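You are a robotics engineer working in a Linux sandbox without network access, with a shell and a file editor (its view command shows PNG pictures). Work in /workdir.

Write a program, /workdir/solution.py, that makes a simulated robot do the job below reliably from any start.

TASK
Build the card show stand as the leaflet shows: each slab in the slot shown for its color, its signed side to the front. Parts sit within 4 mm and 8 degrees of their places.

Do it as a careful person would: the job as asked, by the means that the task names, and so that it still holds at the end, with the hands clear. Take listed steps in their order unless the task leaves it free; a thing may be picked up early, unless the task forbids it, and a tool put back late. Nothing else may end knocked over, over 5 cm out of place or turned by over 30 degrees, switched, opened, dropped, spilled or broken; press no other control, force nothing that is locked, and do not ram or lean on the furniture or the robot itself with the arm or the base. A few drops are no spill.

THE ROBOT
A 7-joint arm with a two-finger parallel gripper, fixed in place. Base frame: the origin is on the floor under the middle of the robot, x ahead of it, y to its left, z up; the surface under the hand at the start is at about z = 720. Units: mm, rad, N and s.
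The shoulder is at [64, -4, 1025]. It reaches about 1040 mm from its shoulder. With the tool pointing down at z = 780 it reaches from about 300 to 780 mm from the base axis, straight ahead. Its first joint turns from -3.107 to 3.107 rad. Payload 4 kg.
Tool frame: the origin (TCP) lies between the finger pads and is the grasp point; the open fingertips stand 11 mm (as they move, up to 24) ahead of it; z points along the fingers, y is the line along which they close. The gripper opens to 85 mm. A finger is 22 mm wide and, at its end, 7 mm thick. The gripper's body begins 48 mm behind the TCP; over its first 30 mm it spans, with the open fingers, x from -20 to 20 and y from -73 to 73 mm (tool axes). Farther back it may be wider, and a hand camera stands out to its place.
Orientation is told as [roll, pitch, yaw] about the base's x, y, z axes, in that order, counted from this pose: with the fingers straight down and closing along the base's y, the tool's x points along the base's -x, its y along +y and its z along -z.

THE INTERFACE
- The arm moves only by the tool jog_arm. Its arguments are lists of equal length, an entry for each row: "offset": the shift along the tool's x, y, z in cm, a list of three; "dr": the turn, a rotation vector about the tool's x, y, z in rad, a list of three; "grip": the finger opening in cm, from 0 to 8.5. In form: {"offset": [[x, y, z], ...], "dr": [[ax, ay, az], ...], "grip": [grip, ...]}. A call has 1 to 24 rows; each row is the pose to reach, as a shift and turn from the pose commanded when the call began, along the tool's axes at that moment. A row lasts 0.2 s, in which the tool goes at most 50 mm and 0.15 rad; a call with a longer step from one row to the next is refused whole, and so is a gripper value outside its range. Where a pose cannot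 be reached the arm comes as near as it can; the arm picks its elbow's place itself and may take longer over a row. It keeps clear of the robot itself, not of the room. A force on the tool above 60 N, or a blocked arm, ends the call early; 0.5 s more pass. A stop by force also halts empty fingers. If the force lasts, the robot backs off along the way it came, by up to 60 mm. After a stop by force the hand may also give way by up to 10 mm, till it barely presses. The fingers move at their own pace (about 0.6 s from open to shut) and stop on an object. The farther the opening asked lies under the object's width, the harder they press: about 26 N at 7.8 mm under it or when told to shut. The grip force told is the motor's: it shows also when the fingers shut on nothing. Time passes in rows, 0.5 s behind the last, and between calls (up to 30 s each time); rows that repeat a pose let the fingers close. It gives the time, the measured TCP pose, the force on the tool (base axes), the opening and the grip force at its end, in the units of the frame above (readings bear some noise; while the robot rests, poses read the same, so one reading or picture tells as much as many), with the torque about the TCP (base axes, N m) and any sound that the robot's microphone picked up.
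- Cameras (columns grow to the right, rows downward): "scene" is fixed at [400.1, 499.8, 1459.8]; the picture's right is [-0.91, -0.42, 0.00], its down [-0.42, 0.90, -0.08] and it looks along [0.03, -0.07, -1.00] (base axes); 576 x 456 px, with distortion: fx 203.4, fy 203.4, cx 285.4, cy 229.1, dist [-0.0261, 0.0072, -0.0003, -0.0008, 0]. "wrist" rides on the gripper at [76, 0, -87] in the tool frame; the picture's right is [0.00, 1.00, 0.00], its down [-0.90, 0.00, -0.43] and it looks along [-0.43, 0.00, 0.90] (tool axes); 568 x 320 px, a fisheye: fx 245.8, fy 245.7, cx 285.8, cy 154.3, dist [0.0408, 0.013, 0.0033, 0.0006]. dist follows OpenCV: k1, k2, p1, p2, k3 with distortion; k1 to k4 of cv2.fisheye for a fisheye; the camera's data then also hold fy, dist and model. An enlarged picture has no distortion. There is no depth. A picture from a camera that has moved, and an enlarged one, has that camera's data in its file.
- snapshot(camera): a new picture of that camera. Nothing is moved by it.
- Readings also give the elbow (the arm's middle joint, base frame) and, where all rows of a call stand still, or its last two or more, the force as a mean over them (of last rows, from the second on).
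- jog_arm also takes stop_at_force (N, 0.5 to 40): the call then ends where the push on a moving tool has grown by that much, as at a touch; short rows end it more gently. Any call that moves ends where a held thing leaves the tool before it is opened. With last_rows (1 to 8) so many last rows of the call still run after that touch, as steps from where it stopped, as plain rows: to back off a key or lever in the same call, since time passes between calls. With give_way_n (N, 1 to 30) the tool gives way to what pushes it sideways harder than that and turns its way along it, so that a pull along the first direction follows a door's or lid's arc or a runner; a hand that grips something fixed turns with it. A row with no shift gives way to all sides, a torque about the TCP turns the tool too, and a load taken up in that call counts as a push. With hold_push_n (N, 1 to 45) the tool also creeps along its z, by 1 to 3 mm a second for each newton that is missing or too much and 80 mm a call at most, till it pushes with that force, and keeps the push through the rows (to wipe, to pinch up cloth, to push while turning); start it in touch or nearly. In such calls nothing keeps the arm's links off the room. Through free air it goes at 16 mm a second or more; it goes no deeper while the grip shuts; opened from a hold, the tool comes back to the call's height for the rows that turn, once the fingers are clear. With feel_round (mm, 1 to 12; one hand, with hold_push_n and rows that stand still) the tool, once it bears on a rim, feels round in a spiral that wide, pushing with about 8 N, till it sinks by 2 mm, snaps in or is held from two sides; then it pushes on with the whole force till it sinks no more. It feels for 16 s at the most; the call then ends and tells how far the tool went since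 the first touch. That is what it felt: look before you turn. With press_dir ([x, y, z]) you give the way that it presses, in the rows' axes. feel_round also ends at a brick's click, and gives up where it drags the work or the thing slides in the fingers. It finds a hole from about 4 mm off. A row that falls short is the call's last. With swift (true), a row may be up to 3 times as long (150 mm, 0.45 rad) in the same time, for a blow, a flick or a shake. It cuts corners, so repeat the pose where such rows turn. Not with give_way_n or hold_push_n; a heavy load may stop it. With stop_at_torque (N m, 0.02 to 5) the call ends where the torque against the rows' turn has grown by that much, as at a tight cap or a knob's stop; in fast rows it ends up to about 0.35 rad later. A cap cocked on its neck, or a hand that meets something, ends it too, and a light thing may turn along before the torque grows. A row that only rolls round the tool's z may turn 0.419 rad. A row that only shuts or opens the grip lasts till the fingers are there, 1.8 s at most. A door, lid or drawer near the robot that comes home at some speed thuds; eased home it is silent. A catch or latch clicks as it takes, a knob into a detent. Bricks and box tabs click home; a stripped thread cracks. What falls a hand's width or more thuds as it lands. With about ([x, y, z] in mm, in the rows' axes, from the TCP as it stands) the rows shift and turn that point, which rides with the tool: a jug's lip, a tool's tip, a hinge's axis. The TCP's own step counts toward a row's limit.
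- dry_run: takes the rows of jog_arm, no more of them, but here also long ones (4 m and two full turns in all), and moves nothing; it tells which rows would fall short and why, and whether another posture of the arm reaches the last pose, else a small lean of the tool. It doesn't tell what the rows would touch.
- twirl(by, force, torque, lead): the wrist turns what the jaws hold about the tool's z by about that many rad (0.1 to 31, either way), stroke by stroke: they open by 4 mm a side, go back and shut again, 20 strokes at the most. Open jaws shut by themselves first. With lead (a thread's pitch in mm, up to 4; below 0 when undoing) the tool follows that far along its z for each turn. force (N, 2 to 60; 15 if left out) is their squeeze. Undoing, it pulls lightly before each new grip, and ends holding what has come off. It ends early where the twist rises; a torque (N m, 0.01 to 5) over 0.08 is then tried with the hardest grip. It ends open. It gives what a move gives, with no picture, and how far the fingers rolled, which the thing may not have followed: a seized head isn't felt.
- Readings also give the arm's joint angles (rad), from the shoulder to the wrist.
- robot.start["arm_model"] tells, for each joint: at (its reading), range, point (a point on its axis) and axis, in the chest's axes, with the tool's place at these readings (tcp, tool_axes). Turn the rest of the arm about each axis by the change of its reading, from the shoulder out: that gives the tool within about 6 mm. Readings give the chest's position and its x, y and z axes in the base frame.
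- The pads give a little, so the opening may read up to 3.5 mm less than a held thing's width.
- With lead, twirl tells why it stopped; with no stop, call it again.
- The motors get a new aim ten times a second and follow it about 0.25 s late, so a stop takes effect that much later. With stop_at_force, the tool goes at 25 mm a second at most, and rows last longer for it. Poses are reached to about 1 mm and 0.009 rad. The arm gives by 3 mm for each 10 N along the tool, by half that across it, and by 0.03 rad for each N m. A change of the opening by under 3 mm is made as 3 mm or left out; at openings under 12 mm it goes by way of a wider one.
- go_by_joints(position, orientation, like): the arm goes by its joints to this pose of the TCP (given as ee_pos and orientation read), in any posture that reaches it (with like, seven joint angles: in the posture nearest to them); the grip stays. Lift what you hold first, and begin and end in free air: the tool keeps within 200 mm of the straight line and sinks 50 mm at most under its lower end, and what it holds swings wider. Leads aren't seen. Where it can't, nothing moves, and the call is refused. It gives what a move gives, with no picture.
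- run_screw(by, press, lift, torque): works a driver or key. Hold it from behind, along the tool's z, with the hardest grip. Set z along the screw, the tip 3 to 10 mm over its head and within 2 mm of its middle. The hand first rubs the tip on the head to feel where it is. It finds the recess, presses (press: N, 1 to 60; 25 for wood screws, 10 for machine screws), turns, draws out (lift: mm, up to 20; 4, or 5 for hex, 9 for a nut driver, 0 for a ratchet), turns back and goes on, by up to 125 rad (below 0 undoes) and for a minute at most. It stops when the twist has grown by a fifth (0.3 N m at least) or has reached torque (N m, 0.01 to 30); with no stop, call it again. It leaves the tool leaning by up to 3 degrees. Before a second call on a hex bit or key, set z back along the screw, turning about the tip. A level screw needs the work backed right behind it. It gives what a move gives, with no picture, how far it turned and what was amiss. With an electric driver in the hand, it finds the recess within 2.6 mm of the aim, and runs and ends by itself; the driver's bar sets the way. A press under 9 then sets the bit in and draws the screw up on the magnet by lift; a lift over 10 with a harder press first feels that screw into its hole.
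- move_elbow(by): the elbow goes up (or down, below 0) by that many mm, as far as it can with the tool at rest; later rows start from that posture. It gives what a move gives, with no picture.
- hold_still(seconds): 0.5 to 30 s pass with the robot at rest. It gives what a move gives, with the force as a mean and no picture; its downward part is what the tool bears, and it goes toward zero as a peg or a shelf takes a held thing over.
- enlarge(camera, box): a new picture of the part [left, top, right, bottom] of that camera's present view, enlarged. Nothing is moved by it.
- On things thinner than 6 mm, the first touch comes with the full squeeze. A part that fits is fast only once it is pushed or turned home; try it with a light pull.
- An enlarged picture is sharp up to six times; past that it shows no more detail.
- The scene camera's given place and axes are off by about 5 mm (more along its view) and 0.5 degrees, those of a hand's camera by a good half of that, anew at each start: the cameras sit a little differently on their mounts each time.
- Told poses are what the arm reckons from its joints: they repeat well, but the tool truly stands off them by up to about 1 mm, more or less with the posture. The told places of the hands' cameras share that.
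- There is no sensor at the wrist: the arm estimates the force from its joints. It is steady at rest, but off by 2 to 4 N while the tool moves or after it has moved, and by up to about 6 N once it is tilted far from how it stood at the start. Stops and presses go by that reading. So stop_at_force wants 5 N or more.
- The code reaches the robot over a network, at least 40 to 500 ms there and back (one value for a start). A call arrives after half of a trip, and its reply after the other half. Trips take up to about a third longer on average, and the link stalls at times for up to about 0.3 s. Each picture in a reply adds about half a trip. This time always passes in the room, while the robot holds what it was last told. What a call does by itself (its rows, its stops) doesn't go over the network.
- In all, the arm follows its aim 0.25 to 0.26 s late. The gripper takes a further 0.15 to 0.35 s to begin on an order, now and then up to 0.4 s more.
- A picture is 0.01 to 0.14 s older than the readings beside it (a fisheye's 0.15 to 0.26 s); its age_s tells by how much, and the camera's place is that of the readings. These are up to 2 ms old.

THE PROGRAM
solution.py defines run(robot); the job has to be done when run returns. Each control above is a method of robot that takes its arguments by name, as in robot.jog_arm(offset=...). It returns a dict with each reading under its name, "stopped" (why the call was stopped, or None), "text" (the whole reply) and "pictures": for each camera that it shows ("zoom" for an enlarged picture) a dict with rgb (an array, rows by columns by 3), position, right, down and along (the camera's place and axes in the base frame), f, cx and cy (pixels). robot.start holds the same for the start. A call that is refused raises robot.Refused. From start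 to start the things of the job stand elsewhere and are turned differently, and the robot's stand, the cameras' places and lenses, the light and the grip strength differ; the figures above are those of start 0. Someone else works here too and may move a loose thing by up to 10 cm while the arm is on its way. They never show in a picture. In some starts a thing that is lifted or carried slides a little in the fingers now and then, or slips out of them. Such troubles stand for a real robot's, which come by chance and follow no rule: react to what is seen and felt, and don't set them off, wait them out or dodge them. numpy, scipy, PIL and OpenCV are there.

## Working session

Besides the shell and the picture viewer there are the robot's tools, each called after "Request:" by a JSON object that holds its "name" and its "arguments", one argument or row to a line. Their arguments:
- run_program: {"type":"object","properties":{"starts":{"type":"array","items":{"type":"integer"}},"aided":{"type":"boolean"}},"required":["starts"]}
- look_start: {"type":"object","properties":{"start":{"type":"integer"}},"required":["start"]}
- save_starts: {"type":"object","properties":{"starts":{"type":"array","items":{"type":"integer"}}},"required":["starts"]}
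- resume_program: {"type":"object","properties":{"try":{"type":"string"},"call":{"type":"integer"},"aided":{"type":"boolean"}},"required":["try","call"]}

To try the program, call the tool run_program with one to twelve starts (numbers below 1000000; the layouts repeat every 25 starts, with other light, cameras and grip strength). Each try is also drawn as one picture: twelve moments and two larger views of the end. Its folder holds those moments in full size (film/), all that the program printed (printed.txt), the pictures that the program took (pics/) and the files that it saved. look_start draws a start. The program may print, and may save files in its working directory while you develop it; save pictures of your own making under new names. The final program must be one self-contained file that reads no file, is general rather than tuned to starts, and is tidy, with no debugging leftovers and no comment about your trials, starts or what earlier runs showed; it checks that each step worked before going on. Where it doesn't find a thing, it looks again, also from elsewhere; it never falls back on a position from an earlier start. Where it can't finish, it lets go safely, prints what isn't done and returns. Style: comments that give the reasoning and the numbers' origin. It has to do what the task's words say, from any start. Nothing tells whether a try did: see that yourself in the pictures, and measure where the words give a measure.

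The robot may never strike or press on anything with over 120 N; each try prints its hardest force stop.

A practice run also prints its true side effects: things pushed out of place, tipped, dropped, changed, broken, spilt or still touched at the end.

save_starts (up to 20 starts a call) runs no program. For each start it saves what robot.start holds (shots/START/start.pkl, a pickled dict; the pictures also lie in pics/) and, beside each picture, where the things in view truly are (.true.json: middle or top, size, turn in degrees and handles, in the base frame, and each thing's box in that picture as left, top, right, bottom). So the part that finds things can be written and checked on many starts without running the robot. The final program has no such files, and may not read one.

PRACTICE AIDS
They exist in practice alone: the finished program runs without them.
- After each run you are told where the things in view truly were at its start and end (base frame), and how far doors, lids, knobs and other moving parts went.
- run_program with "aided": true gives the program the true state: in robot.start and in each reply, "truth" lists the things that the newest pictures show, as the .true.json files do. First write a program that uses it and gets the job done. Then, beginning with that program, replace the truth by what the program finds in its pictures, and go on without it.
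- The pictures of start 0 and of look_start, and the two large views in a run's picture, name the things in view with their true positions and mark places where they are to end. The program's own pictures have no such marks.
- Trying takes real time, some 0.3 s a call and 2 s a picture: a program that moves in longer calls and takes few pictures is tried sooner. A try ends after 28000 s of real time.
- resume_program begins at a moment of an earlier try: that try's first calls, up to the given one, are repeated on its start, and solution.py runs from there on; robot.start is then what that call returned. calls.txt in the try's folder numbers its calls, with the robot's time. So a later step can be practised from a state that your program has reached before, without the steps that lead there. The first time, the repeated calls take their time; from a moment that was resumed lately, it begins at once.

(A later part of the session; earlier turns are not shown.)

```bash
cd /workdir && cat src/a_geom.py src/b_parts.py
```

```text
"""Builds the card show stand from its kit, in the order of the leaflet.

Every part is a small box model. The models are laid over the cameras' pictures
to find the parts, to see how they sit in the fingers and to check them once they
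are in place; the same boxes tell whether a grasp or a path is clear.
Units are mm, rad and N. A pose is a 4 x 4 matrix.
"""
import collections
import functools
import itertools
import re

import cv2
import numpy as np
from scipy.ndimage import gaussian_filter1d, map_coordinates
from scipy.spatial.transform import Rotation

# ----------------------------------------------------------------------------
# Poses
# ----------------------------------------------------------------------------
X, Y, Z = np.eye(3)
inv = np.linalg.inv
norm = np.linalg.norm


def frame(at=(0, 0, 0), turn=(0, 0, 0)):
    """The pose with this origin and this rotation vector."""
    pose = np.eye(4)
    pose[:3, :3] = Rotation.from_rotvec(np.array(turn, float)).as_matrix()
    pose[:3, 3] = at
    return pose


def put(pose, points):
    """Points given in a pose's axes, in its parent's axes."""
    return np.asarray(points, float) @ pose[:3, :3].T + pose[:3, 3]


def shifted(pose, by):
    return frame(by) @ pose


def turned(pose, turn, about):
    """The pose after a turn about a point, both given in the parent's axes."""
    return frame(about, turn) @ frame(-np.asarray(about, float)) @ pose


def turn_of(pose):
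    return Rotation.from_matrix(pose[:3, :3]).as_rotvec()


def heading(vector):
    return np.arctan2(vector[1], vector[0])


def wrap(angle):
    return (angle + np.pi) % (2 * np.pi) - np.pi


def dot(a, b):
    """Along the last axis."""
    return np.einsum("...i,...i->...", a, b)


def unit(vectors):
    return vectors / (np.sqrt(dot(vectors, vectors))[..., None] + 1e-12)


def between(a, b, share):
    """The pose that share of the way from a to b."""
    step = inv(a) @ b
    return a @ frame(step[:3, 3] * share, turn_of(step) * share)


# ----------------------------------------------------------------------------
# Solids made of boxes
# ----------------------------------------------------------------------------
class Solid:
    """A set of boxes, each a pose and three half sizes."""

    def __init__(self, boxes=()):
        self.poses = np.array([b[0] for b in boxes], float).reshape(-1, 4, 4)
        self.halves = np.array([b[1] for b in boxes], float).reshape(-1, 3)
        self._dots = None

    def at(self, pose):
        moved = Solid(list(zip(pose @ self.poses, self.halves)))
        if self._dots is not None:
            moved._dots = put(pose, self._dots)
        return moved

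    def __add__(self, other):
        both = Solid(list(zip(self.poses, self.halves)) + list(zip(other.poses, other.halves)))
        both._dots = np.vstack([self.dots(), other.dots()])
        return both

    def dots(self):
        """Points along all edges: boxes first touch with a corner or an edge."""
        if self._dots is None:
            found = [np.zeros((0, 3))]
            for pose, half in zip(self.poses, self.halves):
                gap = 3.0 if half.min() < 16 else 8.0
                for axis in range(3):
                    count = int(np.ceil(2 * half[axis] / gap)) + 1
                    for signs in itertools.product((-1, 1), repeat=2):
                        line = np.tile(np.insert(signs, axis, 0) * half, (count, 1))
                        line[:, axis] = np.linspace(-half[axis], half[axis], count)
                        found.append(put(pose, line))
            self._dots = np.vstack(found)
        return self._dots

    def local(self, points):
        """The points in every box's own axes: boxes x points x 3."""
        return (points[None] - self.poses[:, None, :3, 3]) @ self.poses[:, :3, :3]

    def distance(self, points):
        """From each point to the nearest box; below 0 inside."""
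        if not len(self.halves) or not len(points):
            return np.full(len(points), np.inf)
        out = np.abs(self.local(points)) - self.halves[:, None]
        return (norm(np.maximum(out, 0), axis=2) + np.minimum(out.max(2), 0)).min(0)

    def near(self, low, high):
        """Those of the boxes that reach into this upright block of space."""
        span = np.einsum("bij,bj->bi", np.abs(self.poses[:, :3, :3]), self.halves)
        middle = self.poses[:, :3, 3]
        keep = np.all((middle + span > low) & (middle - span < high), axis=1)
        return Solid(list(zip(self.poses[keep], self.halves[keep])))

    def gap(self, other, enough=30.0):
        """The clearance between two solids, counted up to `enough`."""
        least = enough
        for a, b in ((self, other), (other, self)):
            if not len(a.halves) or not len(b.halves):
                break
            dots = a.dots()
            dots = dots[np.all((dots > b.dots().min(0) - enough) & (dots < b.dots().max(0) + enough), 1)]
            if not len(dots):
                continue
            b, dots = b.near(dots.min(0) - enough, dots.max(0) + enough), np.ascontiguousarray(dots.T)
            for pose, half in zip(b.poses, b.halves):
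                out = np.abs(pose[:3, :3].T @ (dots - pose[:3, 3:])) - half[:, None]
                most = out.max(0)
                close = most < max(least, 0)
                if close.any():
                    apart = norm(np.maximum(out[:, close], 0), axis=0) + np.minimum(most[close], 0)
                    least = min(least, apart.min())
        return least

    def depth(self, eye, points, grow=0.0):
        """How far the ray from the eye through each point gets, as a share of the way to it."""
        if not len(self.halves) or not len(points):
            return np.full(len(points), np.inf)
        start = self.local(eye[None])
        way = self.local(points) - start + 1e-9
        half = self.halves[:, None] + grow
        a, b = (-half - start) / way, (half - start) / way
        enter, leave = np.minimum(a, b).max(2), np.maximum(a, b).min(2)
        return np.where((enter < leave) & (leave > 0), enter, np.inf).min(0)

    def hides(self, eye, points, grow=0.0):
        """Which points lie behind a box, seen from the eye."""
        return self.depth(eye, points, grow) < 1


def box(x, y, z):
    """An upright box from three ranges; a single number stands for +- that much."""
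    low, high = np.array([(-r, r) if np.isscalar(r) else r for r in (x, y, z)], float).T
    return frame((low + high) / 2), (high - low) / 2


# ----------------------------------------------------------------------------
# The hand
# ----------------------------------------------------------------------------
CAMERA_AT = np.array([76.0, 0.0, -87.0])      # in the tool's axes, as specified
FULL_OPEN = 85.0


def linkage(width):
    """Fingertip z and the (y, z) of a finger's joints at this opening.

    Each finger rides on a parallelogram. Its link lengths give the specified
    outline: tips 11 mm (open) to 24 mm (shut) ahead of the TCP, y up to 73 mm.
    """
    inward = (FULL_OPEN - width) / 2
    forward = np.sqrt(57.5 ** 2 - (37 - inward) ** 2) - 44
    swing = np.arctan2(37, 44) - np.arctan2(37 - inward, 44 + forward)
    knuckle = (30.6 + 31.7 * np.cos(swing - 0.117), -83.5 + 31.7 * np.sin(swing - 0.117))
    outer = (68.2 - inward, forward - 40.0)
    inner = (50.2 - inward, forward - 33.5)
    return 11.0 + forward, knuckle, outer, inner


def link(a, b, side, half_x, radius):
    """The box round a link from a to b. Its ends are round, so they count half."""
    a, b = np.array([0, side * a[0], a[1]]), np.array([0, side * b[0], b[1]])
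    lean = np.arctan2(-(b - a)[1], (b - a)[2])
    return frame((a + b) / 2, X * lean), (half_x, radius, norm(b - a) / 2 + radius / 2)


_hands = {}


def hand(width):
    """The gripper, its camera and the wrist, in the tool's axes."""
    width = int(round(np.clip(width, 0, FULL_OPEN)))
    if width not in _hands:
        tip, knuckle, outer, inner = linkage(width)
        # Measured on side views: palm, body, wrist, the camera with its bracket,
        # the wrist's own camera housing and the plug box on the far side.
        boxes = [box(15, 22, (-66, -48)), box(16, 42, (-96, -66)), box(37, 38, (-150, -96)),
                 box(46, 46, (-330, -150)), box((62, 98), 18, (-116, -80)),
                 box((30, 66), 8, (-127, -100)), box((30, 82), 52, (-190, -130)),
                 box((-55, -30), 19, (-122, -80))]
        for side in (-1, 1):
            pad = sorted((side * width / 2, side * (width / 2 + 7)))
            back = sorted((side * (width / 2 + 7), side * (width / 2 + 13.5)))
            boxes += [box(11, pad, (tip - 37.5, tip)), box(7.5, back, (tip - 42, tip - 6)),
                      link(inner, outer, side, 13.5, 6), link(outer, knuckle, side, 13.5, 6),
                      link(knuckle, (30.6, -83.5), side, 13.5, 6),
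                      link(inner, (13.2, -77.5), side, 19.5, 6)]
        _hands[width] = Solid(boxes)
        _hands[width].dots()
    return _hands[width]


# ----------------------------------------------------------------------------
# The kit. Sizes were measured with the hand camera. In every part x runs along
# the stand, y from its front to its back and z up.
# ----------------------------------------------------------------------------
TABLE = 720.0
BASE_TOP, FOAM_TOP, RACK_TOP = TABLE + 24, TABLE + 20, TABLE + 28
POST_X, SLOT_X, ROW = 103.0, 44.0, 58.0       # holes and slots from the middle; row pitch
TALL, SHORT = 115.0, 50.0                     # posts, from shoulder to shoulder
FOOT, TENON, CHAMFER = 15.0, 18.0, 1.2        # their lower and upper tenons
RAIL_HIGH, SLOT_DEEP, SLAB_HIGH, CAP = 22.0, 15.0, 136.0, 28.0
SLOT, RACK_SLOT, RACK_DEEP = (81.5, 7.5), (84.0, 8.0), 22.0
RACK_SLOTS = list(itertools.product((-52, 52), (-65, 0, 65)))

# Hues in degrees, with the table's wood balanced to TABLE_RGB, and how far they stray.
TABLE_RGB = np.array([200.0, 172.0, 120.0])
HUES = {"red": (354, 13), "orange": (24, 11), "yellow": (50, 11), "green": (135, 35),
        "blue": (220, 20), "purple": (272, 25), "walnut": (13, 13), "oak": (37, 14)}


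class Shape:
    """A kind of part: the room that it takes and the edges that a camera can see."""

    def __init__(self, kind, colour, stands=0.0, depth=0.0, tip=0.0):
        """stands: its z in the kit. depth: of its joint. tip: the z that enters first."""
        self.kind, self.colour = kind, colour
        self.stands, self.depth, self.tip = stands, depth, Z * tip
        self.boxes, self.opaque, self.holes, self.samples = [], [], [], []

    def edge(self, a, b, first, second, gap, radius=0.0, rim=False, faint=0):
        """Samples along an edge; first and second are the normals of its faces.

        faint is 1 for an edge that does not always show, 2 for one of clear plastic.
        """
        count = max(4, int(norm(b - a) / gap))
        margin = min(0.2, 2.5 / norm(b - a))
        number = len(self.samples)
        for share in np.linspace(margin, 1 - margin, count):
            self.samples.append([*(a + (b - a) * share), *unit(b - a), *first, *second,
                                 radius, rim, faint, number])

    def block(self, x, y, z, gap, radius=0.0, skip=(), faint=0):
        """Adds a box. Edges of the faces in skip, as (axis, sign), adjoin another box."""
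        pose, half = box(x, y, z)
        self.boxes.append((pose, half))
        if not faint:
            self.opaque.append((pose, half - 0.3 * radius - 0.15))
        axes = np.eye(3)
        for along in range(3):
            i, j = [k for k in range(3) if k != along]
            for si, sj in itertools.product((-1, 1), repeat=2):
                if (i, si) not in skip and (j, sj) not in skip:
                    middle = pose[:3, 3] + si * half[i] * axes[i] + sj * half[j] * axes[j]
                    reach = half[along] * axes[along]
                    self.edge(middle - reach, middle + reach, si * axes[i], sj * axes[j],
                              gap, radius, faint=faint)
        return self

    def hole(self, x, y, z, size, face=Z, faint=0):
        """Adds a hole, whose rim shows as a step into the dark."""
        middle = np.array([x, y, z], float)
        self.holes.append((frame(middle), (size[0] / 2, size[1] / 2, RACK_DEEP)))
        for out, along, far, long in ((X, Y, *size), (Y, X, *size[::-1])):
            for sign in (-1, 1):
                side = middle + sign * out * far / 2
                self.edge(side - along * long / 2, side + along * long / 2, face, -sign * out,
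                          5.0, rim=True, faint=faint)
        return self

    def done(self):
        table = np.array(self.samples, float)
        self.point, self.tangent, self.first, self.second = np.split(table[:, :12], 4, axis=1)
        self.radius, self.rim, self.faint = table[:, 12], table[:, 13] > 0, table[:, 14] > 0
        self.clear, self.edge_number = table[:, 14] > 1, table[:, 15].astype(int)
        self.solid, self.body = Solid(self.boxes), Solid(self.opaque)
        dots = self.solid.dots()
        self.low, self.high = dots.min(0), dots.max(0)
        self.middle = (self.low + self.high) / 2
        # The first box is the coloured bulk of the part.
        self.core, self.half = self.boxes[0][0][:3, 3], self.boxes[0][1]
        return self


def base_shape():
    """Origin: the middle of its top."""
    shape = Shape("base", "walnut", BASE_TOP).block(125, 85, (-24, 0), 9, skip=[(2, -1)])
    for side in (-1, 1):
        shape.hole(side * SLOT_X, -ROW, 0, SLOT)
        for y in (0, ROW):
            shape.hole(side * POST_X, y, 0, (12.7, 12.7))
    return shape.done()


def rack_shape():
    """The white block in which the slabs come. Origin: the middle of its top."""
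    shape = Shape("tray", "pale", RACK_TOP).block(105, 95, (-28, 0), 9, skip=[(2, -1)])
    for x, y in RACK_SLOTS:
        shape.hole(x, y, 0, RACK_SLOT, faint=1)
    return shape.done()


def foam_shape():
    """The grey block that bears the posts and rails. Origin: the middle of its top."""
    return Shape("tray", "pale", FOAM_TOP).block(128, 95, (-20, 0), 9, skip=[(2, -1)]).done()


def post_shape(length):
    """Origin: the middle of its lower shoulder. A tenon's outline ends at its chamfer."""
    shape = Shape("post", "oak", FOAM_TOP, FOOT, -FOOT).block(10, 10, (0, length), 3, radius=1.0)
    shape.block(4, 4, (length, length + TENON - CHAMFER), 2.5, skip=[(2, -1)])
    return shape.block(6, 6, (CHAMFER - FOOT, 0), 2.5, skip=[(2, 1)]).done()


def rail_shape():
    """Origin: the middle of its underside. The end holes go right through."""
    shape = Shape("rail", "walnut", FOAM_TOP, TENON).block(119, 15, (0, RAIL_HIGH), 6)
    for side in (-1, 1):
        shape.hole(side * SLOT_X, 0, RAIL_HIGH, SLOT)
        shape.hole(side * POST_X, 0, RAIL_HIGH, (8.8, 8.8))
        shape.hole(side * POST_X, 0, 0, (8.8, 8.8), face=-Z)
    return shape.done()


def slab_shape(colour):
    """Origin: the middle of its foot. A coloured cap, the card, its clear case; signed side -y."""
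    shape = Shape("slab", colour, RACK_TOP - RACK_DEEP, SLOT_DEEP)
    shape.block(40, 3.2, (SLAB_HIGH - CAP, SLAB_HIGH), 3, radius=0.8)
    shape.block(31.75, 0.2, (16.5, 105.5), 6, skip=[(2, 1)], faint=1)
    return shape.block(40, 3, (0, SLAB_HIGH - CAP), 8, skip=[(2, 1)], faint=2).done()


def assembly(members):
    """One shape out of the base and what is built on it, each with its pose in the whole."""
    shape = Shape("base", "walnut", BASE_TOP)
    for member, pose in members:
        shape.boxes += [(pose @ p, half) for p, half in member.boxes]
        shape.opaque += [(pose @ p, half) for p, half in member.opaque]
        table = np.array(member.samples, float)
        table[:, :12] = (table[:, :12].reshape(-1, 4, 3) @ pose[:3, :3].T).reshape(-1, 12)
        table[:, :3] += pose[:3, 3]
        table[:, 15] += len(shape.samples)
        shape.samples += table.tolist()
    return shape.done()


def upright(pose):
    return bool(pose[2, 2] > 0.98)


def spins(count):
    """So many even turns about a part's own z."""
    return [frame(turn=Z * 2 * np.pi * k / count) for k in range(count)]


def symmetries(shape):
    """The turns that leave a part looking the same."""
    return spins({"post": 4, "rail": 2}.get(shape.kind, 1))


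class Seat:
    """A place for a part: its pose in the axes of what carries it, and the turns that also do.

    depth is that of its joint, or 0 on a plain top.
    """

    def __init__(self, carrier, place, turns, depth=0.0, cost=0.0):
        self.carrier, self.place, self.turns, self.depth, self.cost = carrier, place, turns, depth, cost

    def pose(self):
        return self.carrier.pose @ self.place


class Part:
    """One thing of the kit, and where it belongs on its carrier."""

    def __init__(self, name, shape, carrier=None, place=(0, 0, 0), needs=()):
        self.name, self.shape, self.needs = name, shape, [carrier, *needs]
        self.seat = Seat(carrier, frame(place), symmetries(shape), shape.depth)
        self.pose = None          # where it was last seen
        self.built = shape.kind == "base"
        self.side_known = True
        self.attempts = 0

    def solid(self):
        return self.shape.solid.at(self.pose)

    def offset(self, pose=None):
        """The part's pose in the axes of its place in the stand."""
        return inv(self.seat.pose()) @ (self.pose if pose is None else pose)


def kit():
    """The base, and the other parts in the order of the leaflet's steps."""
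    base, rail = Part("base", base_shape()), rail_shape()
    parts, rows = [], []
    for size, row, length, y in (("tall", "top", TALL, ROW), ("short", "middle", SHORT, 0)):
        post = post_shape(length)
        parts += [Part(f"{side} {size} post", post, base, (x, y, 0))
                  for side, x in (("left", -POST_X), ("right", POST_X))]
        parts.append(Part(f"{row} rail", rail, base, (0, y, length), parts[-2:]))
        rows.append((parts[-1], 0, RAIL_HIGH))
    # The leaflet's colour key, from the back row to the front row, left to right.
    key = (("orange", "purple"), ("green", "blue"), ("red", "yellow"))
    for colours, (carrier, y, top) in zip(key, rows + [(base, -ROW, 0)]):
        parts += [Part(f"{colour} slab", slab_shape(colour), carrier, (x, y, top - SLOT_DEEP))
                  for colour, x in zip(colours, (-SLOT_X, SLOT_X))]
    return base, parts
```

```bash
cd /workdir && cat src/c_vision.py | head -300
```

```text
# ----------------------------------------------------------------------------
# Pictures
# ----------------------------------------------------------------------------
class View:
    """An enlarged picture of the hand camera. mount is the camera's pose in the tool's axes."""

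    def __init__(self, picture, mount, tool, width, gain=None):
        self.rgb = picture["rgb"].astype(np.float32)
        self.size = np.array(self.rgb.shape[1::-1])
        self.focal, self.centre = picture["f"], np.array([picture["cx"], picture["cy"]], float)
        self.pose, self.tool = tool @ mount, tool
        # Of the hand, only the palm and the fingers can be in the way.
        self.fingers = hand(width).near((-20, -99, -95), (20, 99, 99)).at(tool)
        self.gain = np.ones(3) if gain is None else gain
        self._tones, self._colours = None, {}

    @property
    def eye(self):
        return self.pose[:3, 3]

    def pixels(self, points, pose=None):
        pose = self.pose if pose is None else pose
        seen = (np.asarray(points, float) - pose[:3, 3]) @ pose[:3, :3]
        return seen[..., :2] / np.maximum(seen[..., 2:], 1e-3) * self.focal + self.centre

    def rays(self, pixels):
        flat = (np.asarray(pixels, float) - self.centre) / self.focal
        return unit(np.c_[flat, np.ones(len(flat))] @ self.pose[:3, :3].T)

    def ranges(self, solid):
        """For each pixel, how far away this solid is; worked out on every fourth pixel."""
        columns, rows = np.meshgrid(*(np.arange(1.5, size, 4) for size in self.size))
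        far = solid.depth(self.eye, self.eye + self.rays(np.c_[columns.ravel(), rows.ravel()]))
        return far.reshape(rows.shape).repeat(4, 0).repeat(4, 1)

    def at_height(self, pixels, z):
        """Where the rays through these pixels meet a level plane; nan if they do not."""
        rays = self.rays(pixels)
        far = (z - self.eye[2]) / np.where(rays[:, 2] < -1e-3, rays[:, 2], np.nan)
        return self.eye + rays * far[:, None]

    def shows(self, pixels, margin=2):
        return np.all((pixels > margin) & (pixels < self.size - 1 - margin), axis=-1)

    def grain(self, point):
        """The size of a pixel at that point, in mm."""
        return (point - self.eye) @ self.pose[:3, 2] / self.focal

    def lookup(self, layer, pixels):
        column = np.clip(np.rint(pixels[..., 0]), 0, self.size[0] - 1).astype(int)
        row = np.clip(np.rint(pixels[..., 1]), 0, self.size[1] - 1).astype(int)
        return layer[row, column]

    @property
    def tones(self):
        """Log brightness and two log colour ratios: edges then look alike in any light.

        Colour counts more, as shadows change mostly the brightness.
        """
        if self._tones is None:
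            r, g, b = np.log(cv2.GaussianBlur(self.rgb, (0, 0), 0.6) + 14).transpose(2, 0, 1)
            self._tones = np.dstack([(r + g + b) / 3, 1.6 * (r - g), (r + g) / 2 - b])
        return self._tones

    def colour(self, name):
        """How much each pixel looks like this colour, from 0 to 1."""
        if name not in self._colours:
            rgb = cv2.GaussianBlur(self.rgb, (0, 0), 0.7) * self.gain.astype(np.float32)
            hue, saturation, value = cv2.split(cv2.cvtColor(rgb / 255, cv2.COLOR_RGB2HSV))
            if name == "pale":
                self._colours[name] = np.clip((0.27 - saturation) / 0.08, 0, 1)
                return self._colours[name]
            middle, spread = HUES[name]
            off = np.abs((hue - middle + 180) % 360 - 180) / spread
            # The table's wood has a saturation of 0.4, and hues near it need more to count.
            least = {"orange": 0.52, "yellow": 0.52, "oak": 0.42, "walnut": 0.15}.get(name, 0.17)
            self._colours[name] = (np.clip((1.25 - off) / 0.5, 0, 1)
                                   * np.clip((saturation - least) / 0.12, 0, 1)
                                   * np.clip((value - 0.06) / 0.06, 0, 1))
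        return self._colours[name]

    def filled(self, name, gap):
        """The same, with gaps of so many mm closed: slots, labels, shadows, things on top."""
        size = int(gap * self.focal / (self.eye[2] - TABLE)) | 1
        return cv2.morphologyEx(cv2.medianBlur(self.colour(name), 5), cv2.MORPH_CLOSE, np.ones((size, size)))

    def balance(self):
        """Channel gains that undo the colour cast, taken from the table's wood."""
        hue, saturation, value = cv2.split(cv2.cvtColor(self.rgb / 255, cv2.COLOR_RGB2HSV))
        wood = ((hue > 25) & (hue < 58) & (saturation > 0.2) & (saturation < 0.6)
                & (value > 0.3) & (value < 0.97))
        if wood.sum() < 500:
            return np.ones(3)
        gain = TABLE_RGB / np.median(self.rgb[wood], axis=0)
        return gain / gain.mean()


# ----------------------------------------------------------------------------
# Laying a model over a picture
# ----------------------------------------------------------------------------
def outline(shape, eyes, chosen=slice(None)):
    """The edges as seen from each eye (given in the part's axes).

    Returns their points, the direction from the part (or from a hole's rim) outward
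    across the line of sight, whether they face the eye, and whether they stand against
    what is behind the part rather than between two of its faces.
    """
    point, tangent = shape.point[chosen], shape.tangent[chosen]
    first, second, rim = shape.first[chosen], shape.second[chosen], shape.rim[chosen]
    sight = unit(eyes[:, None] - point)
    a, b = dot(sight, first), dot(sight, second)
    facing = np.where(rim, a > 0.25, (a > 0.02) | (b > 0.02))
    border = rim | (a <= 0.02) | (b <= 0.02)
    corner = np.where(rim[:, None], second, first + second)
    across = unit(np.cross(tangent, sight))
    across *= np.where(dot(across, corner) < 0, -1, 1)[..., None]
    # A rounded edge shows where the line of sight grazes it.
    graze = np.where(border[..., None], across, unit(corner))
    return point + shape.radius[chosen, None] * (graze - corner), across, facing, border


def contrast(view, shape, poses, step, chosen, by_colour=0.0, ranges=None):
    """For many poses at once: how strongly the picture changes across the chosen edges.

    The two sides are probed `step` mm off, so a pose that far out still scores. by_colour
    (0 to 1) is how much it counts that the part's own colour ends there. ranges: how far
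    away the things are that may hide it.
    """
    rim, firm, scores = shape.rim[chosen], ~shape.faint[chosen], []
    for batch in np.array_split(poses, 1 + len(poses) * len(chosen) // 200000):
        turns, places = batch[:, :3, :3], batch[:, :3, 3]
        eyes = np.einsum("kji,kj->ki", turns, view.eye - places)
        point, across, facing, border = outline(shape, eyes, chosen)
        point = point @ turns.transpose(0, 2, 1) + places[:, None]
        across = across @ turns.transpose(0, 2, 1)
        reach = np.maximum(step, 1.2 * view.grain(point))[..., None]
        inner = view.pixels(point - across * np.minimum(reach, 3.0 if shape.kind == "slab" else 99))
        outer = view.pixels(point + across * reach)
        change = view.lookup(view.tones, inner) - view.lookup(view.tones, outer)
        change = np.where(rim, change[..., 0], np.sqrt(dot(change, change)))
        value = np.clip(change, 0, None) / (np.abs(change) + 0.25)
        if by_colour:
            inside, outside = (view.lookup(view.colour(shape.colour), at) for at in (inner, outer))
            ending = np.where(rim, inside * np.clip(change / 0.5, 0, 1), inside - outside)
            value += by_colour * firm * (ending - value)
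        value *= view.shows(outer)
        if ranges is not None:
            value *= view.lookup(ranges, inner) > norm(point - view.eye, axis=-1) - 10
        counted = facing & border
        scores.append((value * counted).sum(1) / (counted.sum(1) + 1e-6))
    return np.concatenate(scores)


def scatter(pose, pivot, steps):
    """The pose moved by each row of steps: a shift and a turn in the pivot's axes.

    The pivot is a pose in the part's axes.
    """
    moves = np.tile(np.eye(4), (len(steps), 1, 1))
    moves[:, :3, :3] = Rotation.from_rotvec(steps[:, 3:]).as_matrix()
    moves[:, :3, 3] = steps[:, :3]
    return pose @ pivot @ moves @ inv(pivot)


def level(pose, point):
    """A pivot at this point of a part that has the room's axes."""
    return inv(pose) @ frame(put(pose, point))


def visible(view, shape, pose, others):
    """The edge samples that nothing hides: their numbers, points, outward directions, kinds."""
    eye = put(inv(pose), view.eye)
    point, across, facing, border = (a[0] for a in outline(shape, eye[None]))
    chosen = np.flatnonzero(facing & view.shows(view.pixels(put(pose, point)), 4))
    there = put(pose, point[chosen])
    lifted = point[chosen] + 0.5 * unit(eye - point[chosen])
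    hidden = (shape.body.hides(eye, lifted) | view.fingers.hides(view.eye, there, 0.8)
              | others.hides(view.eye, put(pose, lifted), 0.2))
    chosen = chosen[~hidden]
    return chosen, point[chosen], across[chosen], border[chosen]


def climb(view, shape, pose, spread, others=Solid(), pivot=None, by_colour=0.0):
    """The best-scoring pose within the spread (shifts and turns in the pivot's axes)."""
    chosen = visible(view, shape, pose, others)[0]
    chosen = chosen[~shape.faint[chosen]]
    if len(chosen) < 8:
        return pose, 0.0
    chosen = chosen[::1 + len(chosen) // 110]
    pivot = level(pose, shape.point[chosen].mean(0)) if pivot is None else pivot
    spread = np.array(spread, float)
    lever = np.median(norm(shape.point[chosen] - pivot[:3, 3], axis=1))
    size = max(spread[:3].max(), spread[3:].max() * lever)
    dice = np.random.default_rng(0)
    steps = dice.uniform(-1, 1, (1500, 6)) * spread
    steps[0] = 0
    for shrink in (0.22, 0.11, 0.055, 0.03):
        score = contrast(view, shape, scatter(pose, pivot, steps), max(0.4, size * shrink),
                         chosen, by_colour)
        # Among equals, the pose nearest to the expected one wins.
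        score -= 0.02 * ((steps / (spread + 1e-9)) ** 2).max(1)
        best = steps[np.argsort(-score)[:12]]
        steps = np.repeat(best, 40, axis=0) + dice.normal(0, 0.7, (480, 6)) * spread * shrink
        steps[::40] = best
    return scatter(pose, pivot, best[:1])[0], score.max()


class Sighting:
    """The picture's edges near the model's, found to a fraction of a pixel."""

    def __init__(self, view, shape, pose, others, reach):
        self.view = view
        chosen, self.point, across, self.border = visible(view, shape, pose, others)
        self.rim, self.faint, self.clear = shape.rim[chosen], shape.faint[chosen], shape.clear[chosen]
        # The samples of one edge share its errors: together they count as two or three.
        number = shape.edge_number[chosen]
        count = np.bincount(number)[number]
        self.share = 3 / (count + 4)
        there = put(pose, self.point)
        at = view.pixels(there)
        along = unit(view.pixels(put(pose, self.point + shape.tangent[chosen])) - at)
        self.normal = along[:, ::-1] * [1, -1]
        outward = view.pixels(put(pose, self.point + across)) - at
        self.normal *= np.where((outward * self.normal).sum(1, keepdims=True) < 0, -1, 1)
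        self.grain = view.grain(there)
        self.found, self.strength = at, np.zeros(len(at))
        if not len(at):
            return
        limit = np.maximum(reach / self.grain, 1.5)[:, None]
        span = max(np.ceil(limit.max()) + 2, 8)
        offsets = np.arange(-span, span + 0.1, 0.5)
        line = at[:, None] + self.normal[:, None] * offsets[:, None]
        strip = np.stack([line + along[:, None] * k for k in (-1.5, 0, 1.5)])
        profile = np.stack([map_coordinates(view.tones[..., c], [strip[..., 1], strip[..., 0]],
                                            order=1, mode="nearest").mean(0) for c in range(3)], -1)
        # Log tones pull an edge toward its dark side, so it is located on plain ones.
        plain = np.stack([map_coordinates(view.rgb[..., c], [strip[..., 1], strip[..., 0]],
                                          order=1, mode="nearest").mean(0) for c in range(3)], -1)
        slope = 2 * gaussian_filter1d(profile, 1.4, axis=1, order=1)
        steep = norm(gaussian_filter1d(plain, 1.6, axis=1, order=1), axis=-1)
        strength = np.where(self.rim[:, None], -slope[..., 0], norm(slope, axis=-1))
        peak = (steep >= np.roll(steep, 1, 1)) & (steep > np.roll(steep, -1, 1))
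        merit = np.clip(strength, 0, 0.15) * peak * np.clip(1 - 0.7 * (offsets / limit) ** 2, 0, 1)
        merit[np.abs(offsets) > limit] = 0
        rows, top = np.arange(len(at)), np.clip(merit.argmax(1), 1, len(offsets) - 2)
        left, middle, right = (steep[rows, top + k] for k in (-1, 0, 1))
        fraction = np.clip(0.5 * (left - right) / (left - 2 * middle + right - 1e-9), -1, 1)
        self.found = at + self.normal * (offsets[top] + 0.5 * fraction)[:, None]
        # The picture's grain, as the slope in the calmer stretches of the same line.
        calm = np.percentile(norm(slope, axis=-1), 25, axis=1)
        self.strength = np.where(merit[rows, top] > 0, strength[rows, top] - 1.5 * calm, 0)

    def misses(self, pose, camera=None):
        """From each model edge to the edge found, in mm."""
        at = self.view.pixels(put(pose, self.point), camera)
        return ((self.found - at) * self.normal).sum(1) * self.grain

    def weights(self):
        """One over each miss's scatter. Noise gives slopes of 0.01 a pixel, edges 0.03 to 0.3."""
        scatter_mm = np.hypot(0.3 * self.grain, 0.12) * np.where(self.border, 1, 2.5)
        return np.clip((self.strength - 0.008) / 0.035, 0, 1) / scatter_mm

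    def agreement(self, pose, faint_too=False):
        """How much of the model's outline the picture confirms, and of how much."""
        firm = (self.border & ~(self.clear if faint_too else self.faint)) * np.sqrt(self.share)
        near = np.abs(self.misses(pose)) < np.maximum(0.6, 0.9 * self.grain)
        return firm @ (near & (self.strength > 0.018)), firm.sum()


def solve(misses, seen, prior, start, tolerance):
    """Robust least squares with a Gaussian prior of these widths round zero.

    misses gives the misses of the sightings `seen`; those well over the tolerance (mm)
    are taken for other edges and count less and less.
    """
    weights = np.concatenate([s.weights() for s in seen])
    share = np.concatenate([s.share for s in seen])
    grain = np.concatenate([s.grain for s in seen])
    values, free = start.copy(), np.flatnonzero(prior > 0)
    for ease in (1.0, 0.7, 0.5, 0.4):
        now = misses(values)
        slopes = np.zeros((len(now), len(free)))
        for column, k in enumerate(free):
            nudged = values.copy()
            nudged[k] += prior[k] * 1e-3
            slopes[:, column] = (misses(nudged) - now) / 1e-3
        trust = share * weights ** 2 / (1 + (now / np.maximum(tolerance * ease, grain)) ** 2) ** 2
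        normal = slopes.T @ (slopes * trust[:, None]) + np.eye(len(free))
        pull = slopes.T @ (now * trust) + values[free] / prior[free]
        values[free] -= np.linalg.solve(normal, pull) * prior[free]
    return values


def fit(views, shape, pose, prior, others=Solid(), pivot=None, reach=2.5):
    """Refines a pose that is right to within `reach` mm.

    prior: how far it may be out (shifts and turns in the pivot's axes; 0 is fixed).
    Returns the pose and its mark: the share of its edges that the pictures confirm.
```

```bash
cd /workdir && tail -n +301 src/c_vision.py
```

```text
    """
    pivot = level(pose, shape.middle) if pivot is None else pivot
    prior, values = np.array(prior, float), np.zeros(6)

    def moved(step):
        return scatter(pose, pivot, step[None])[0]

    for limit in (reach, min(reach, 1.5), min(reach, 1.0)):
        seen = [Sighting(view, shape, moved(values), others, limit) for view in views]
        if sum((s.weights() > 0).sum() for s in seen) < 8:
            return pose, 0.0
        values = solve(lambda step: np.concatenate([s.misses(moved(step)) for s in seen]),
                       seen, prior, values, limit)
    good, total = np.sum([s.agreement(moved(values)) for s in seen], axis=0)
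    return moved(values), good / max(total, 6)


def resting(shift, turn, sag=0.5):
    """A prior for a part that rests on something: it may slide, and turn about the vertical."""
    return np.array([shift, shift, sag, 0.004 * sag, 0.004 * sag, turn])


# ----------------------------------------------------------------------------
# Finding parts
# ----------------------------------------------------------------------------
def socket(shape, pose):
    """What hides the foot of a post or slab that stands as in the kit."""
    if shape.kind == "post" and upright(pose):
        return Solid([box(15, 15, (-20, -0.3))]).at(pose)
    if shape.kind == "slab" and upright(pose):
        return Solid([box(45, 8, (-2, RACK_DEEP))]).at(pose)
    return Solid()


def candidates(view, shape, others, around, count):
    """Searches a picture for a part that stands as in the kit, at any place and heading."""
    large = shape.kind in ("base", "tray")
    rows, columns = np.nonzero((view.filled(shape.colour, 50) if large else view.colour(shape.colour)) > 0.5)
    standing = frame(Z * shape.stands)
    anchor = put(standing, shape.point[~shape.faint].mean(0))
    spots = view.at_height(np.c_[columns, rows], anchor[2])
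    far = norm(spots[:, :2], axis=1)
    spots = spots[(far > 280) & (far < 950)]             # the table within reach
    if around is not None:
        spots = spots[norm(spots[:, :2] - around[:2], axis=1) < 130]
    if len(spots) < 5:
        return []
    extent = (shape.high - shape.low)[:2]
    cell = 9.0 if large else 5.0 if shape.kind == "rail" else 3.5
    while True:
        cells = np.unique(np.rint(spots[:, :2] / cell), axis=0) * cell
        if len(cells) <= 2500:
            break
        cell *= 1.2
    turn = min(0.2, 2.6 * cell / extent.max())
    headings = np.arange(0, np.pi / 2 if shape.kind == "post" else np.pi, turn)
    poses = np.array([[turned(standing, Z * a, anchor) for a in headings]] * len(cells))
    poses[..., :2, 3] += (cells - anchor[:2])[:, None]
    poses = poses.reshape(-1, 4, 4)
    buried = (shape.kind == "post") & (shape.point[:, 2] < 0.5)
    chosen = np.flatnonzero(~shape.faint & ~shape.rim & ~buried)
    score = contrast(view, shape, poses, 0.8 * cell, chosen[::1 + len(chosen) // 48], 1.0)
    found, places = [], poses[:, :3, :3] @ shape.middle + poses[:, :3, 3]
    for _ in range(2 * count):
        best = score.argmax()
        if score[best] < 0.1:
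            break
        flips = (0, np.pi) if shape.kind == "base" else (0,)
        found.append(max((climb(view, shape, turned(poses[best], Z * a, places[best]),
                                resting(1.5 * cell, 1.5 * turn, 0), others, by_colour=1.0)
                          for a in flips), key=lambda f: f[1]))
        score[norm(places - places[best], axis=1) < max(20, extent.min() * 0.7)] = 0
    return sorted(found, key=lambda f: -f[1])[:count]


def support(view, shape, pose, others):
    """What share of the part's outline the view shows, and how well its colour ends there."""
    chosen, point, across, border = visible(view, shape, pose, others)
    firm = border & ~shape.faint[chosen] & ~shape.rim[chosen]
    _, _, facing, outer = outline(shape, put(inv(pose), view.eye)[None])
    whole = (facing & outer & ~shape.faint & ~shape.rim).sum()
    if firm.sum() < 8:
        return 0.0, 0.0
    inside, outside = (view.lookup(view.colour(shape.colour),
                                   view.pixels(put(pose, point[firm] + off * across[firm])))
                       for off in (-2.5, 4.0))
    return firm.sum() / whole, np.clip(inside - outside, 0, 1).mean()


def confirm(views, shape, pose, others):
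    """The pose refined on all views that show the part, and how well they bear it out."""
    rated = [(view, *support(view, shape, pose, others)) for view in views]
    rated = [r for r in rated if r[1] > 0.3]
    if not rated:
        return pose, 0.0
    pose = fit([r[0] for r in rated], shape, pose, resting(4, 0.08), others, reach=4)[0]
    # Between views the arm's reckoning is out by a millimetre, so each gets that much slack.
    marks = []
    for view, _, _ in rated:
        own, mark = fit([view], shape, pose, resting(1, 0.01), others)
        marks.append(mark * min(1, support(view, shape, own, others)[1] / 0.4))
    # What only one view shows, or only in part, counts less.
    shares = np.array([r[1] for r in rated])
    return pose, shares @ marks / (shares.sum() + 0.4)


def find(views, shape, others, wanted=1, around=None):
    """The poses of the `wanted` best-confirmed parts that stand as in the kit."""
    def middle(pose):
        return put(pose, shape.middle)

    tried, found = [], []
    for view in sorted(views, key=lambda v: -v.colour(shape.colour).sum()):
        for pose, score in candidates(view, shape, others, around, wanted + 2):
            same = any(norm(middle(pose) - middle(p)) < 3 and pose[:3, 0] @ p[:3, 0] > 0.99
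                       for p in tried)
            if score > 0.3 and not same:
                tried.append(pose)
                pose, mark = confirm(views, shape, pose, others + socket(shape, pose))
                if mark > 0.45 and others.distance(middle(pose)[None])[0] > 0:
                    found.append((pose, mark))
        found.sort(key=lambda f: -f[1])
        found = [f for k, f in enumerate(found)
                 if all(norm(middle(f[0]) - middle(g[0])) > 20 for g in found[:k])]
        if len(found) >= wanted and found[wanted - 1][1] > 0.68:
            break
    return [pose for pose, _ in found[:wanted]]


VOXEL = 6.0
FLOOR = Solid([box(3000, 3000, (TABLE - 100, TABLE))])


def stains(views, colour, others, alike, around, span):
    """A grid of points over the table, and how surely each has this colour from all sides.

    `alike` are known things of that colour: in front of them the colour tells little.
    """
    across = np.arange(-span, span, VOXEL)
    grid = np.stack(np.meshgrid(around[0] + across, around[1] + across,
                                np.arange(TABLE + 3, TABLE + 290, VOXEL), indexing="ij"), -1)
    points = grid.reshape(-1, 3)
    hits, telling, seen = np.zeros((3, len(points)))
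    for view in views:
        pixels, far = view.pixels(points), view.ranges(others + view.fingers + FLOOR)
        k = np.flatnonzero(view.shows(pixels))
        k = k[view.lookup(far, pixels[k]) > norm(points[k] - view.eye, axis=1)]
        seen[k] += 1
        hits[k] += view.lookup(view.filled(colour, 30), pixels[k])
        telling[k] += view.lookup(view.filled(colour, 0) * (view.ranges(alike) > far + 1), pixels[k])
    value = hits / (seen + 0.5) * np.minimum(0.6 + 0.27 * telling, 1) * (hits > 1.3)
    return grid, value.reshape(grid.shape[:3])


def guesses(shape, grid, value, around, dice):
    """Random poses whose bulk fills points of the part's colour. Most lie on a face."""
    points = grid.reshape(-1, 3)
    chance = ((value > 0.4) * value ** 4).ravel() / (1 + (norm((points - around)[:, :2], axis=1) / 150) ** 4)
    if not chance.any():
        return np.zeros((0, 4, 4))
    count = 400000
    faces = {"post": [Y, Y, Y, Z], "rail": [Z, Z, Z, X, 2 * X], "slab": [X, X, Y, 0 * Z]}[shape.kind]
    turns = (Rotation.from_rotvec(Z * dice.uniform(0, 2 * np.pi, (count, 1)))
             * Rotation.from_rotvec(dice.normal(size=(count, 3)) * dice.choice([0, 0, 0.15, 1], (count, 1)))
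             * Rotation.from_rotvec(dice.choice(faces, count) * np.pi / 2)).as_matrix()
    at = points[dice.choice(len(points), count, p=chance / chance.sum())] + dice.uniform(-3, 3, (count, 3))
    inner = np.outer([-0.85, -0.45, 0, 0.45, 0.85], shape.half * (shape.half == shape.half.max()))
    cells = (at[:, None] + inner @ turns.transpose(0, 2, 1) - points[0]) / VOXEL
    fill = map_coordinates(value, cells.transpose(2, 0, 1), order=0).mean(1)
    best = np.argsort(-fill - dice.uniform(0, 0.15, count))[:40000]
    poses = np.tile(np.eye(4), (len(best), 1, 1))
    poses[:, :3, :3], poses[:, :3, 3] = turns[best], at[best] - turns[best] @ shape.core
    return poses


def sinking(shape, poses, others, holes, count=40):
    """How deep each pose reaches into other things or the table, their holes apart."""
    dots = shape.solid.dots()
    corners = np.array(list(itertools.product(*zip(shape.low, shape.high))))
    dots = np.vstack([dots[::1 + len(dots) // count], dots[norm(dots[:, None] - corners, axis=2).argmin(0)]])
    points = (dots @ poses[:, :3, :3].transpose(0, 2, 1) + poses[:, None, :3, 3]).reshape(-1, 3)
    deep = -(others + FLOOR).near(points.min(0), points.max(0)).distance(points)
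    inside = deep > 0
    deep[inside] = np.minimum(deep[inside], holes.distance(points[inside]))
    return np.maximum(deep.reshape(len(poses), -1).max(1), 0)


def hunt(views, shape, others, alike, holes, around, span, hints=()):
    """Searches several views for a part that may lie in any way. Returns its pose and mark.

    The best of the guesses are varied at random, round after round, in ever smaller steps.
    hints: poses that other views suggest.
    """
    dice = np.random.default_rng(0)
    poses = guesses(shape, *stains(views, shape.colour, others, alike, around, span), around, dice)
    poses = np.array([*hints, *poses])
    if not len(poses):
        return None, 0.0
    ranges = [view.ranges(others + view.fingers) for view in views]
    edges, pivot = np.flatnonzero(~shape.clear), frame(shape.core)
    levers = np.array([norm(np.cross(shape.point[edges] - shape.core, axis), axis=1).mean()
                       for axis in (X, Y, Z)])
    flips = [turned(np.eye(4), X * np.pi * k / 2, shape.core)
             for k in ((0, 1, 2, 3) if shape.kind == "rail" else (0, 2))]
    for step, count, kept in ((3.5, 48, 500), (3.0, 70, 300), (2.2, 90, 200), (1.6, 110, 200), (1.2, 110, 100)):
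        chosen = dice.choice(edges, min(count, len(edges)), replace=False)
        score = sum(contrast(view, shape, poses, step, chosen, 0.5, far) for view, far in zip(views, ranges))
        best = np.argsort(-score)[:8 * kept]
        poses = poses[best]
        score = score[best] / (1 + (sinking(shape, poses, others, holes) / (6 * step)) ** 2)
        poses = poses[np.argsort(-score)]
        # No one place and direction may crowd out the others.
        kinds = np.rint(np.c_[(poses[:, :3, :3] @ shape.middle + poses[:, :3, 3]) / 25, poses[:, :3, 2]])
        kinds = np.unique(kinds, axis=0, return_inverse=True)[1].ravel()
        rank = np.tril(kinds[:, None] == kinds).sum(1)
        leaders, poses = poses[rank == 1], poses[rank <= kept // 12][:kept]
        steps = dice.normal(0, step, (20 * len(poses), 6)) / np.r_[1, 1, 1, levers]
        steps *= dice.choice([0.2, 0.5, 1.5], steps.shape) * (np.arange(len(steps)) % 20 > 0)[:, None]
        poses = np.vstack([np.repeat(poses, 20, axis=0) @ scatter(np.eye(4), pivot, steps),
                           *(poses @ flip for flip in flips[1:])])

    def rated(pose):
        pose = fit(views, shape, pose, [2, 2, 2, *(2 / levers)], others, pivot, 2.5)[0]
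        good, total = borne_out(views, shape, pose, others)
        # A thing at rest neither reaches into another nor hangs in the air.
        unreal = max(sinking(shape, pose[None], others, holes, 200)[0],
                     shape.solid.at(pose).gap(others + FLOOR))
        good /= 1 + (unreal / 8) ** 2
        return good - 0.35 * total, pose, good / (total + 15)

    best = max((rated(pose @ flip) for pose in [*hints, *leaders[:5]] for flip in flips), key=lambda f: f[0])
    _, pose, mark = max([best] + [rated(best[1] @ flip) for flip in flips], key=lambda f: f[0])
    # Its height is known better from what it rests on than from the pictures.
    lifts = np.linspace(-2.5, 2.5, 21)
    free = sinking(shape, np.array([shifted(pose, Z * lift) for lift in lifts]), others, holes, 200) < 0.1
    return shifted(pose, Z * lifts[free.argmax()] * (free[-1] and not free[0])), mark


def borne_out(views, shape, pose, others, faint_too=True):
    """How much of a part's outline the views confirm, each with a little slack, and of how much."""
    sums = np.zeros(2)
    for view in views:
        own = fit([view], shape, pose, resting(0.6, 0.004), others, reach=1.5)[0]
        sums += Sighting(view, shape, own, others, 1.0).agreement(own, faint_too)
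    return sums


def signed_side(view, shape, pose, others):
    """1 if a slab's -y side is the signed one, -1 if the other is, 0 if the view can't tell.

    That side has a white label on the lower half of the cap; the back is plain. The label's
    place is compared with the band above it, so that glare on the cap does not deceive.
    """
    pose, mark = fit([view], shape, pose, [2, 1, 0.5, 0.02, 0.002, 0.03], others, np.eye(4))
    squareness = unit(view.eye - put(pose, Z * SLAB_HIGH)) @ pose[:3, 1]
    side = int(np.sign(squareness))
    spots = put(pose, list(itertools.product(np.linspace(-26, 26, 14), [3.5 * side],
                                             SLAB_HIGH - CAP + np.array([7, 11, 23]))))
    pixels = view.pixels(spots)
    seen = view.shows(pixels) & ~(others + view.fingers).hides(view.eye, spots, 1.0)
    seen = seen.reshape(-1, 3).all(1)
    if mark < 0.5 or abs(squareness) < 0.35 or seen.sum() < 7:
        return 0
    hues = view.lookup(view.tones, pixels)[:, 1:].reshape(-1, 3, 2)[seen]
    band = np.median(hues[:, 2], axis=0)
    left = np.median(hues[:, :2] @ band) / (band @ band)      # the share of the colour left
    return side if left > 0.72 else -side if left < 0.5 else 0
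```

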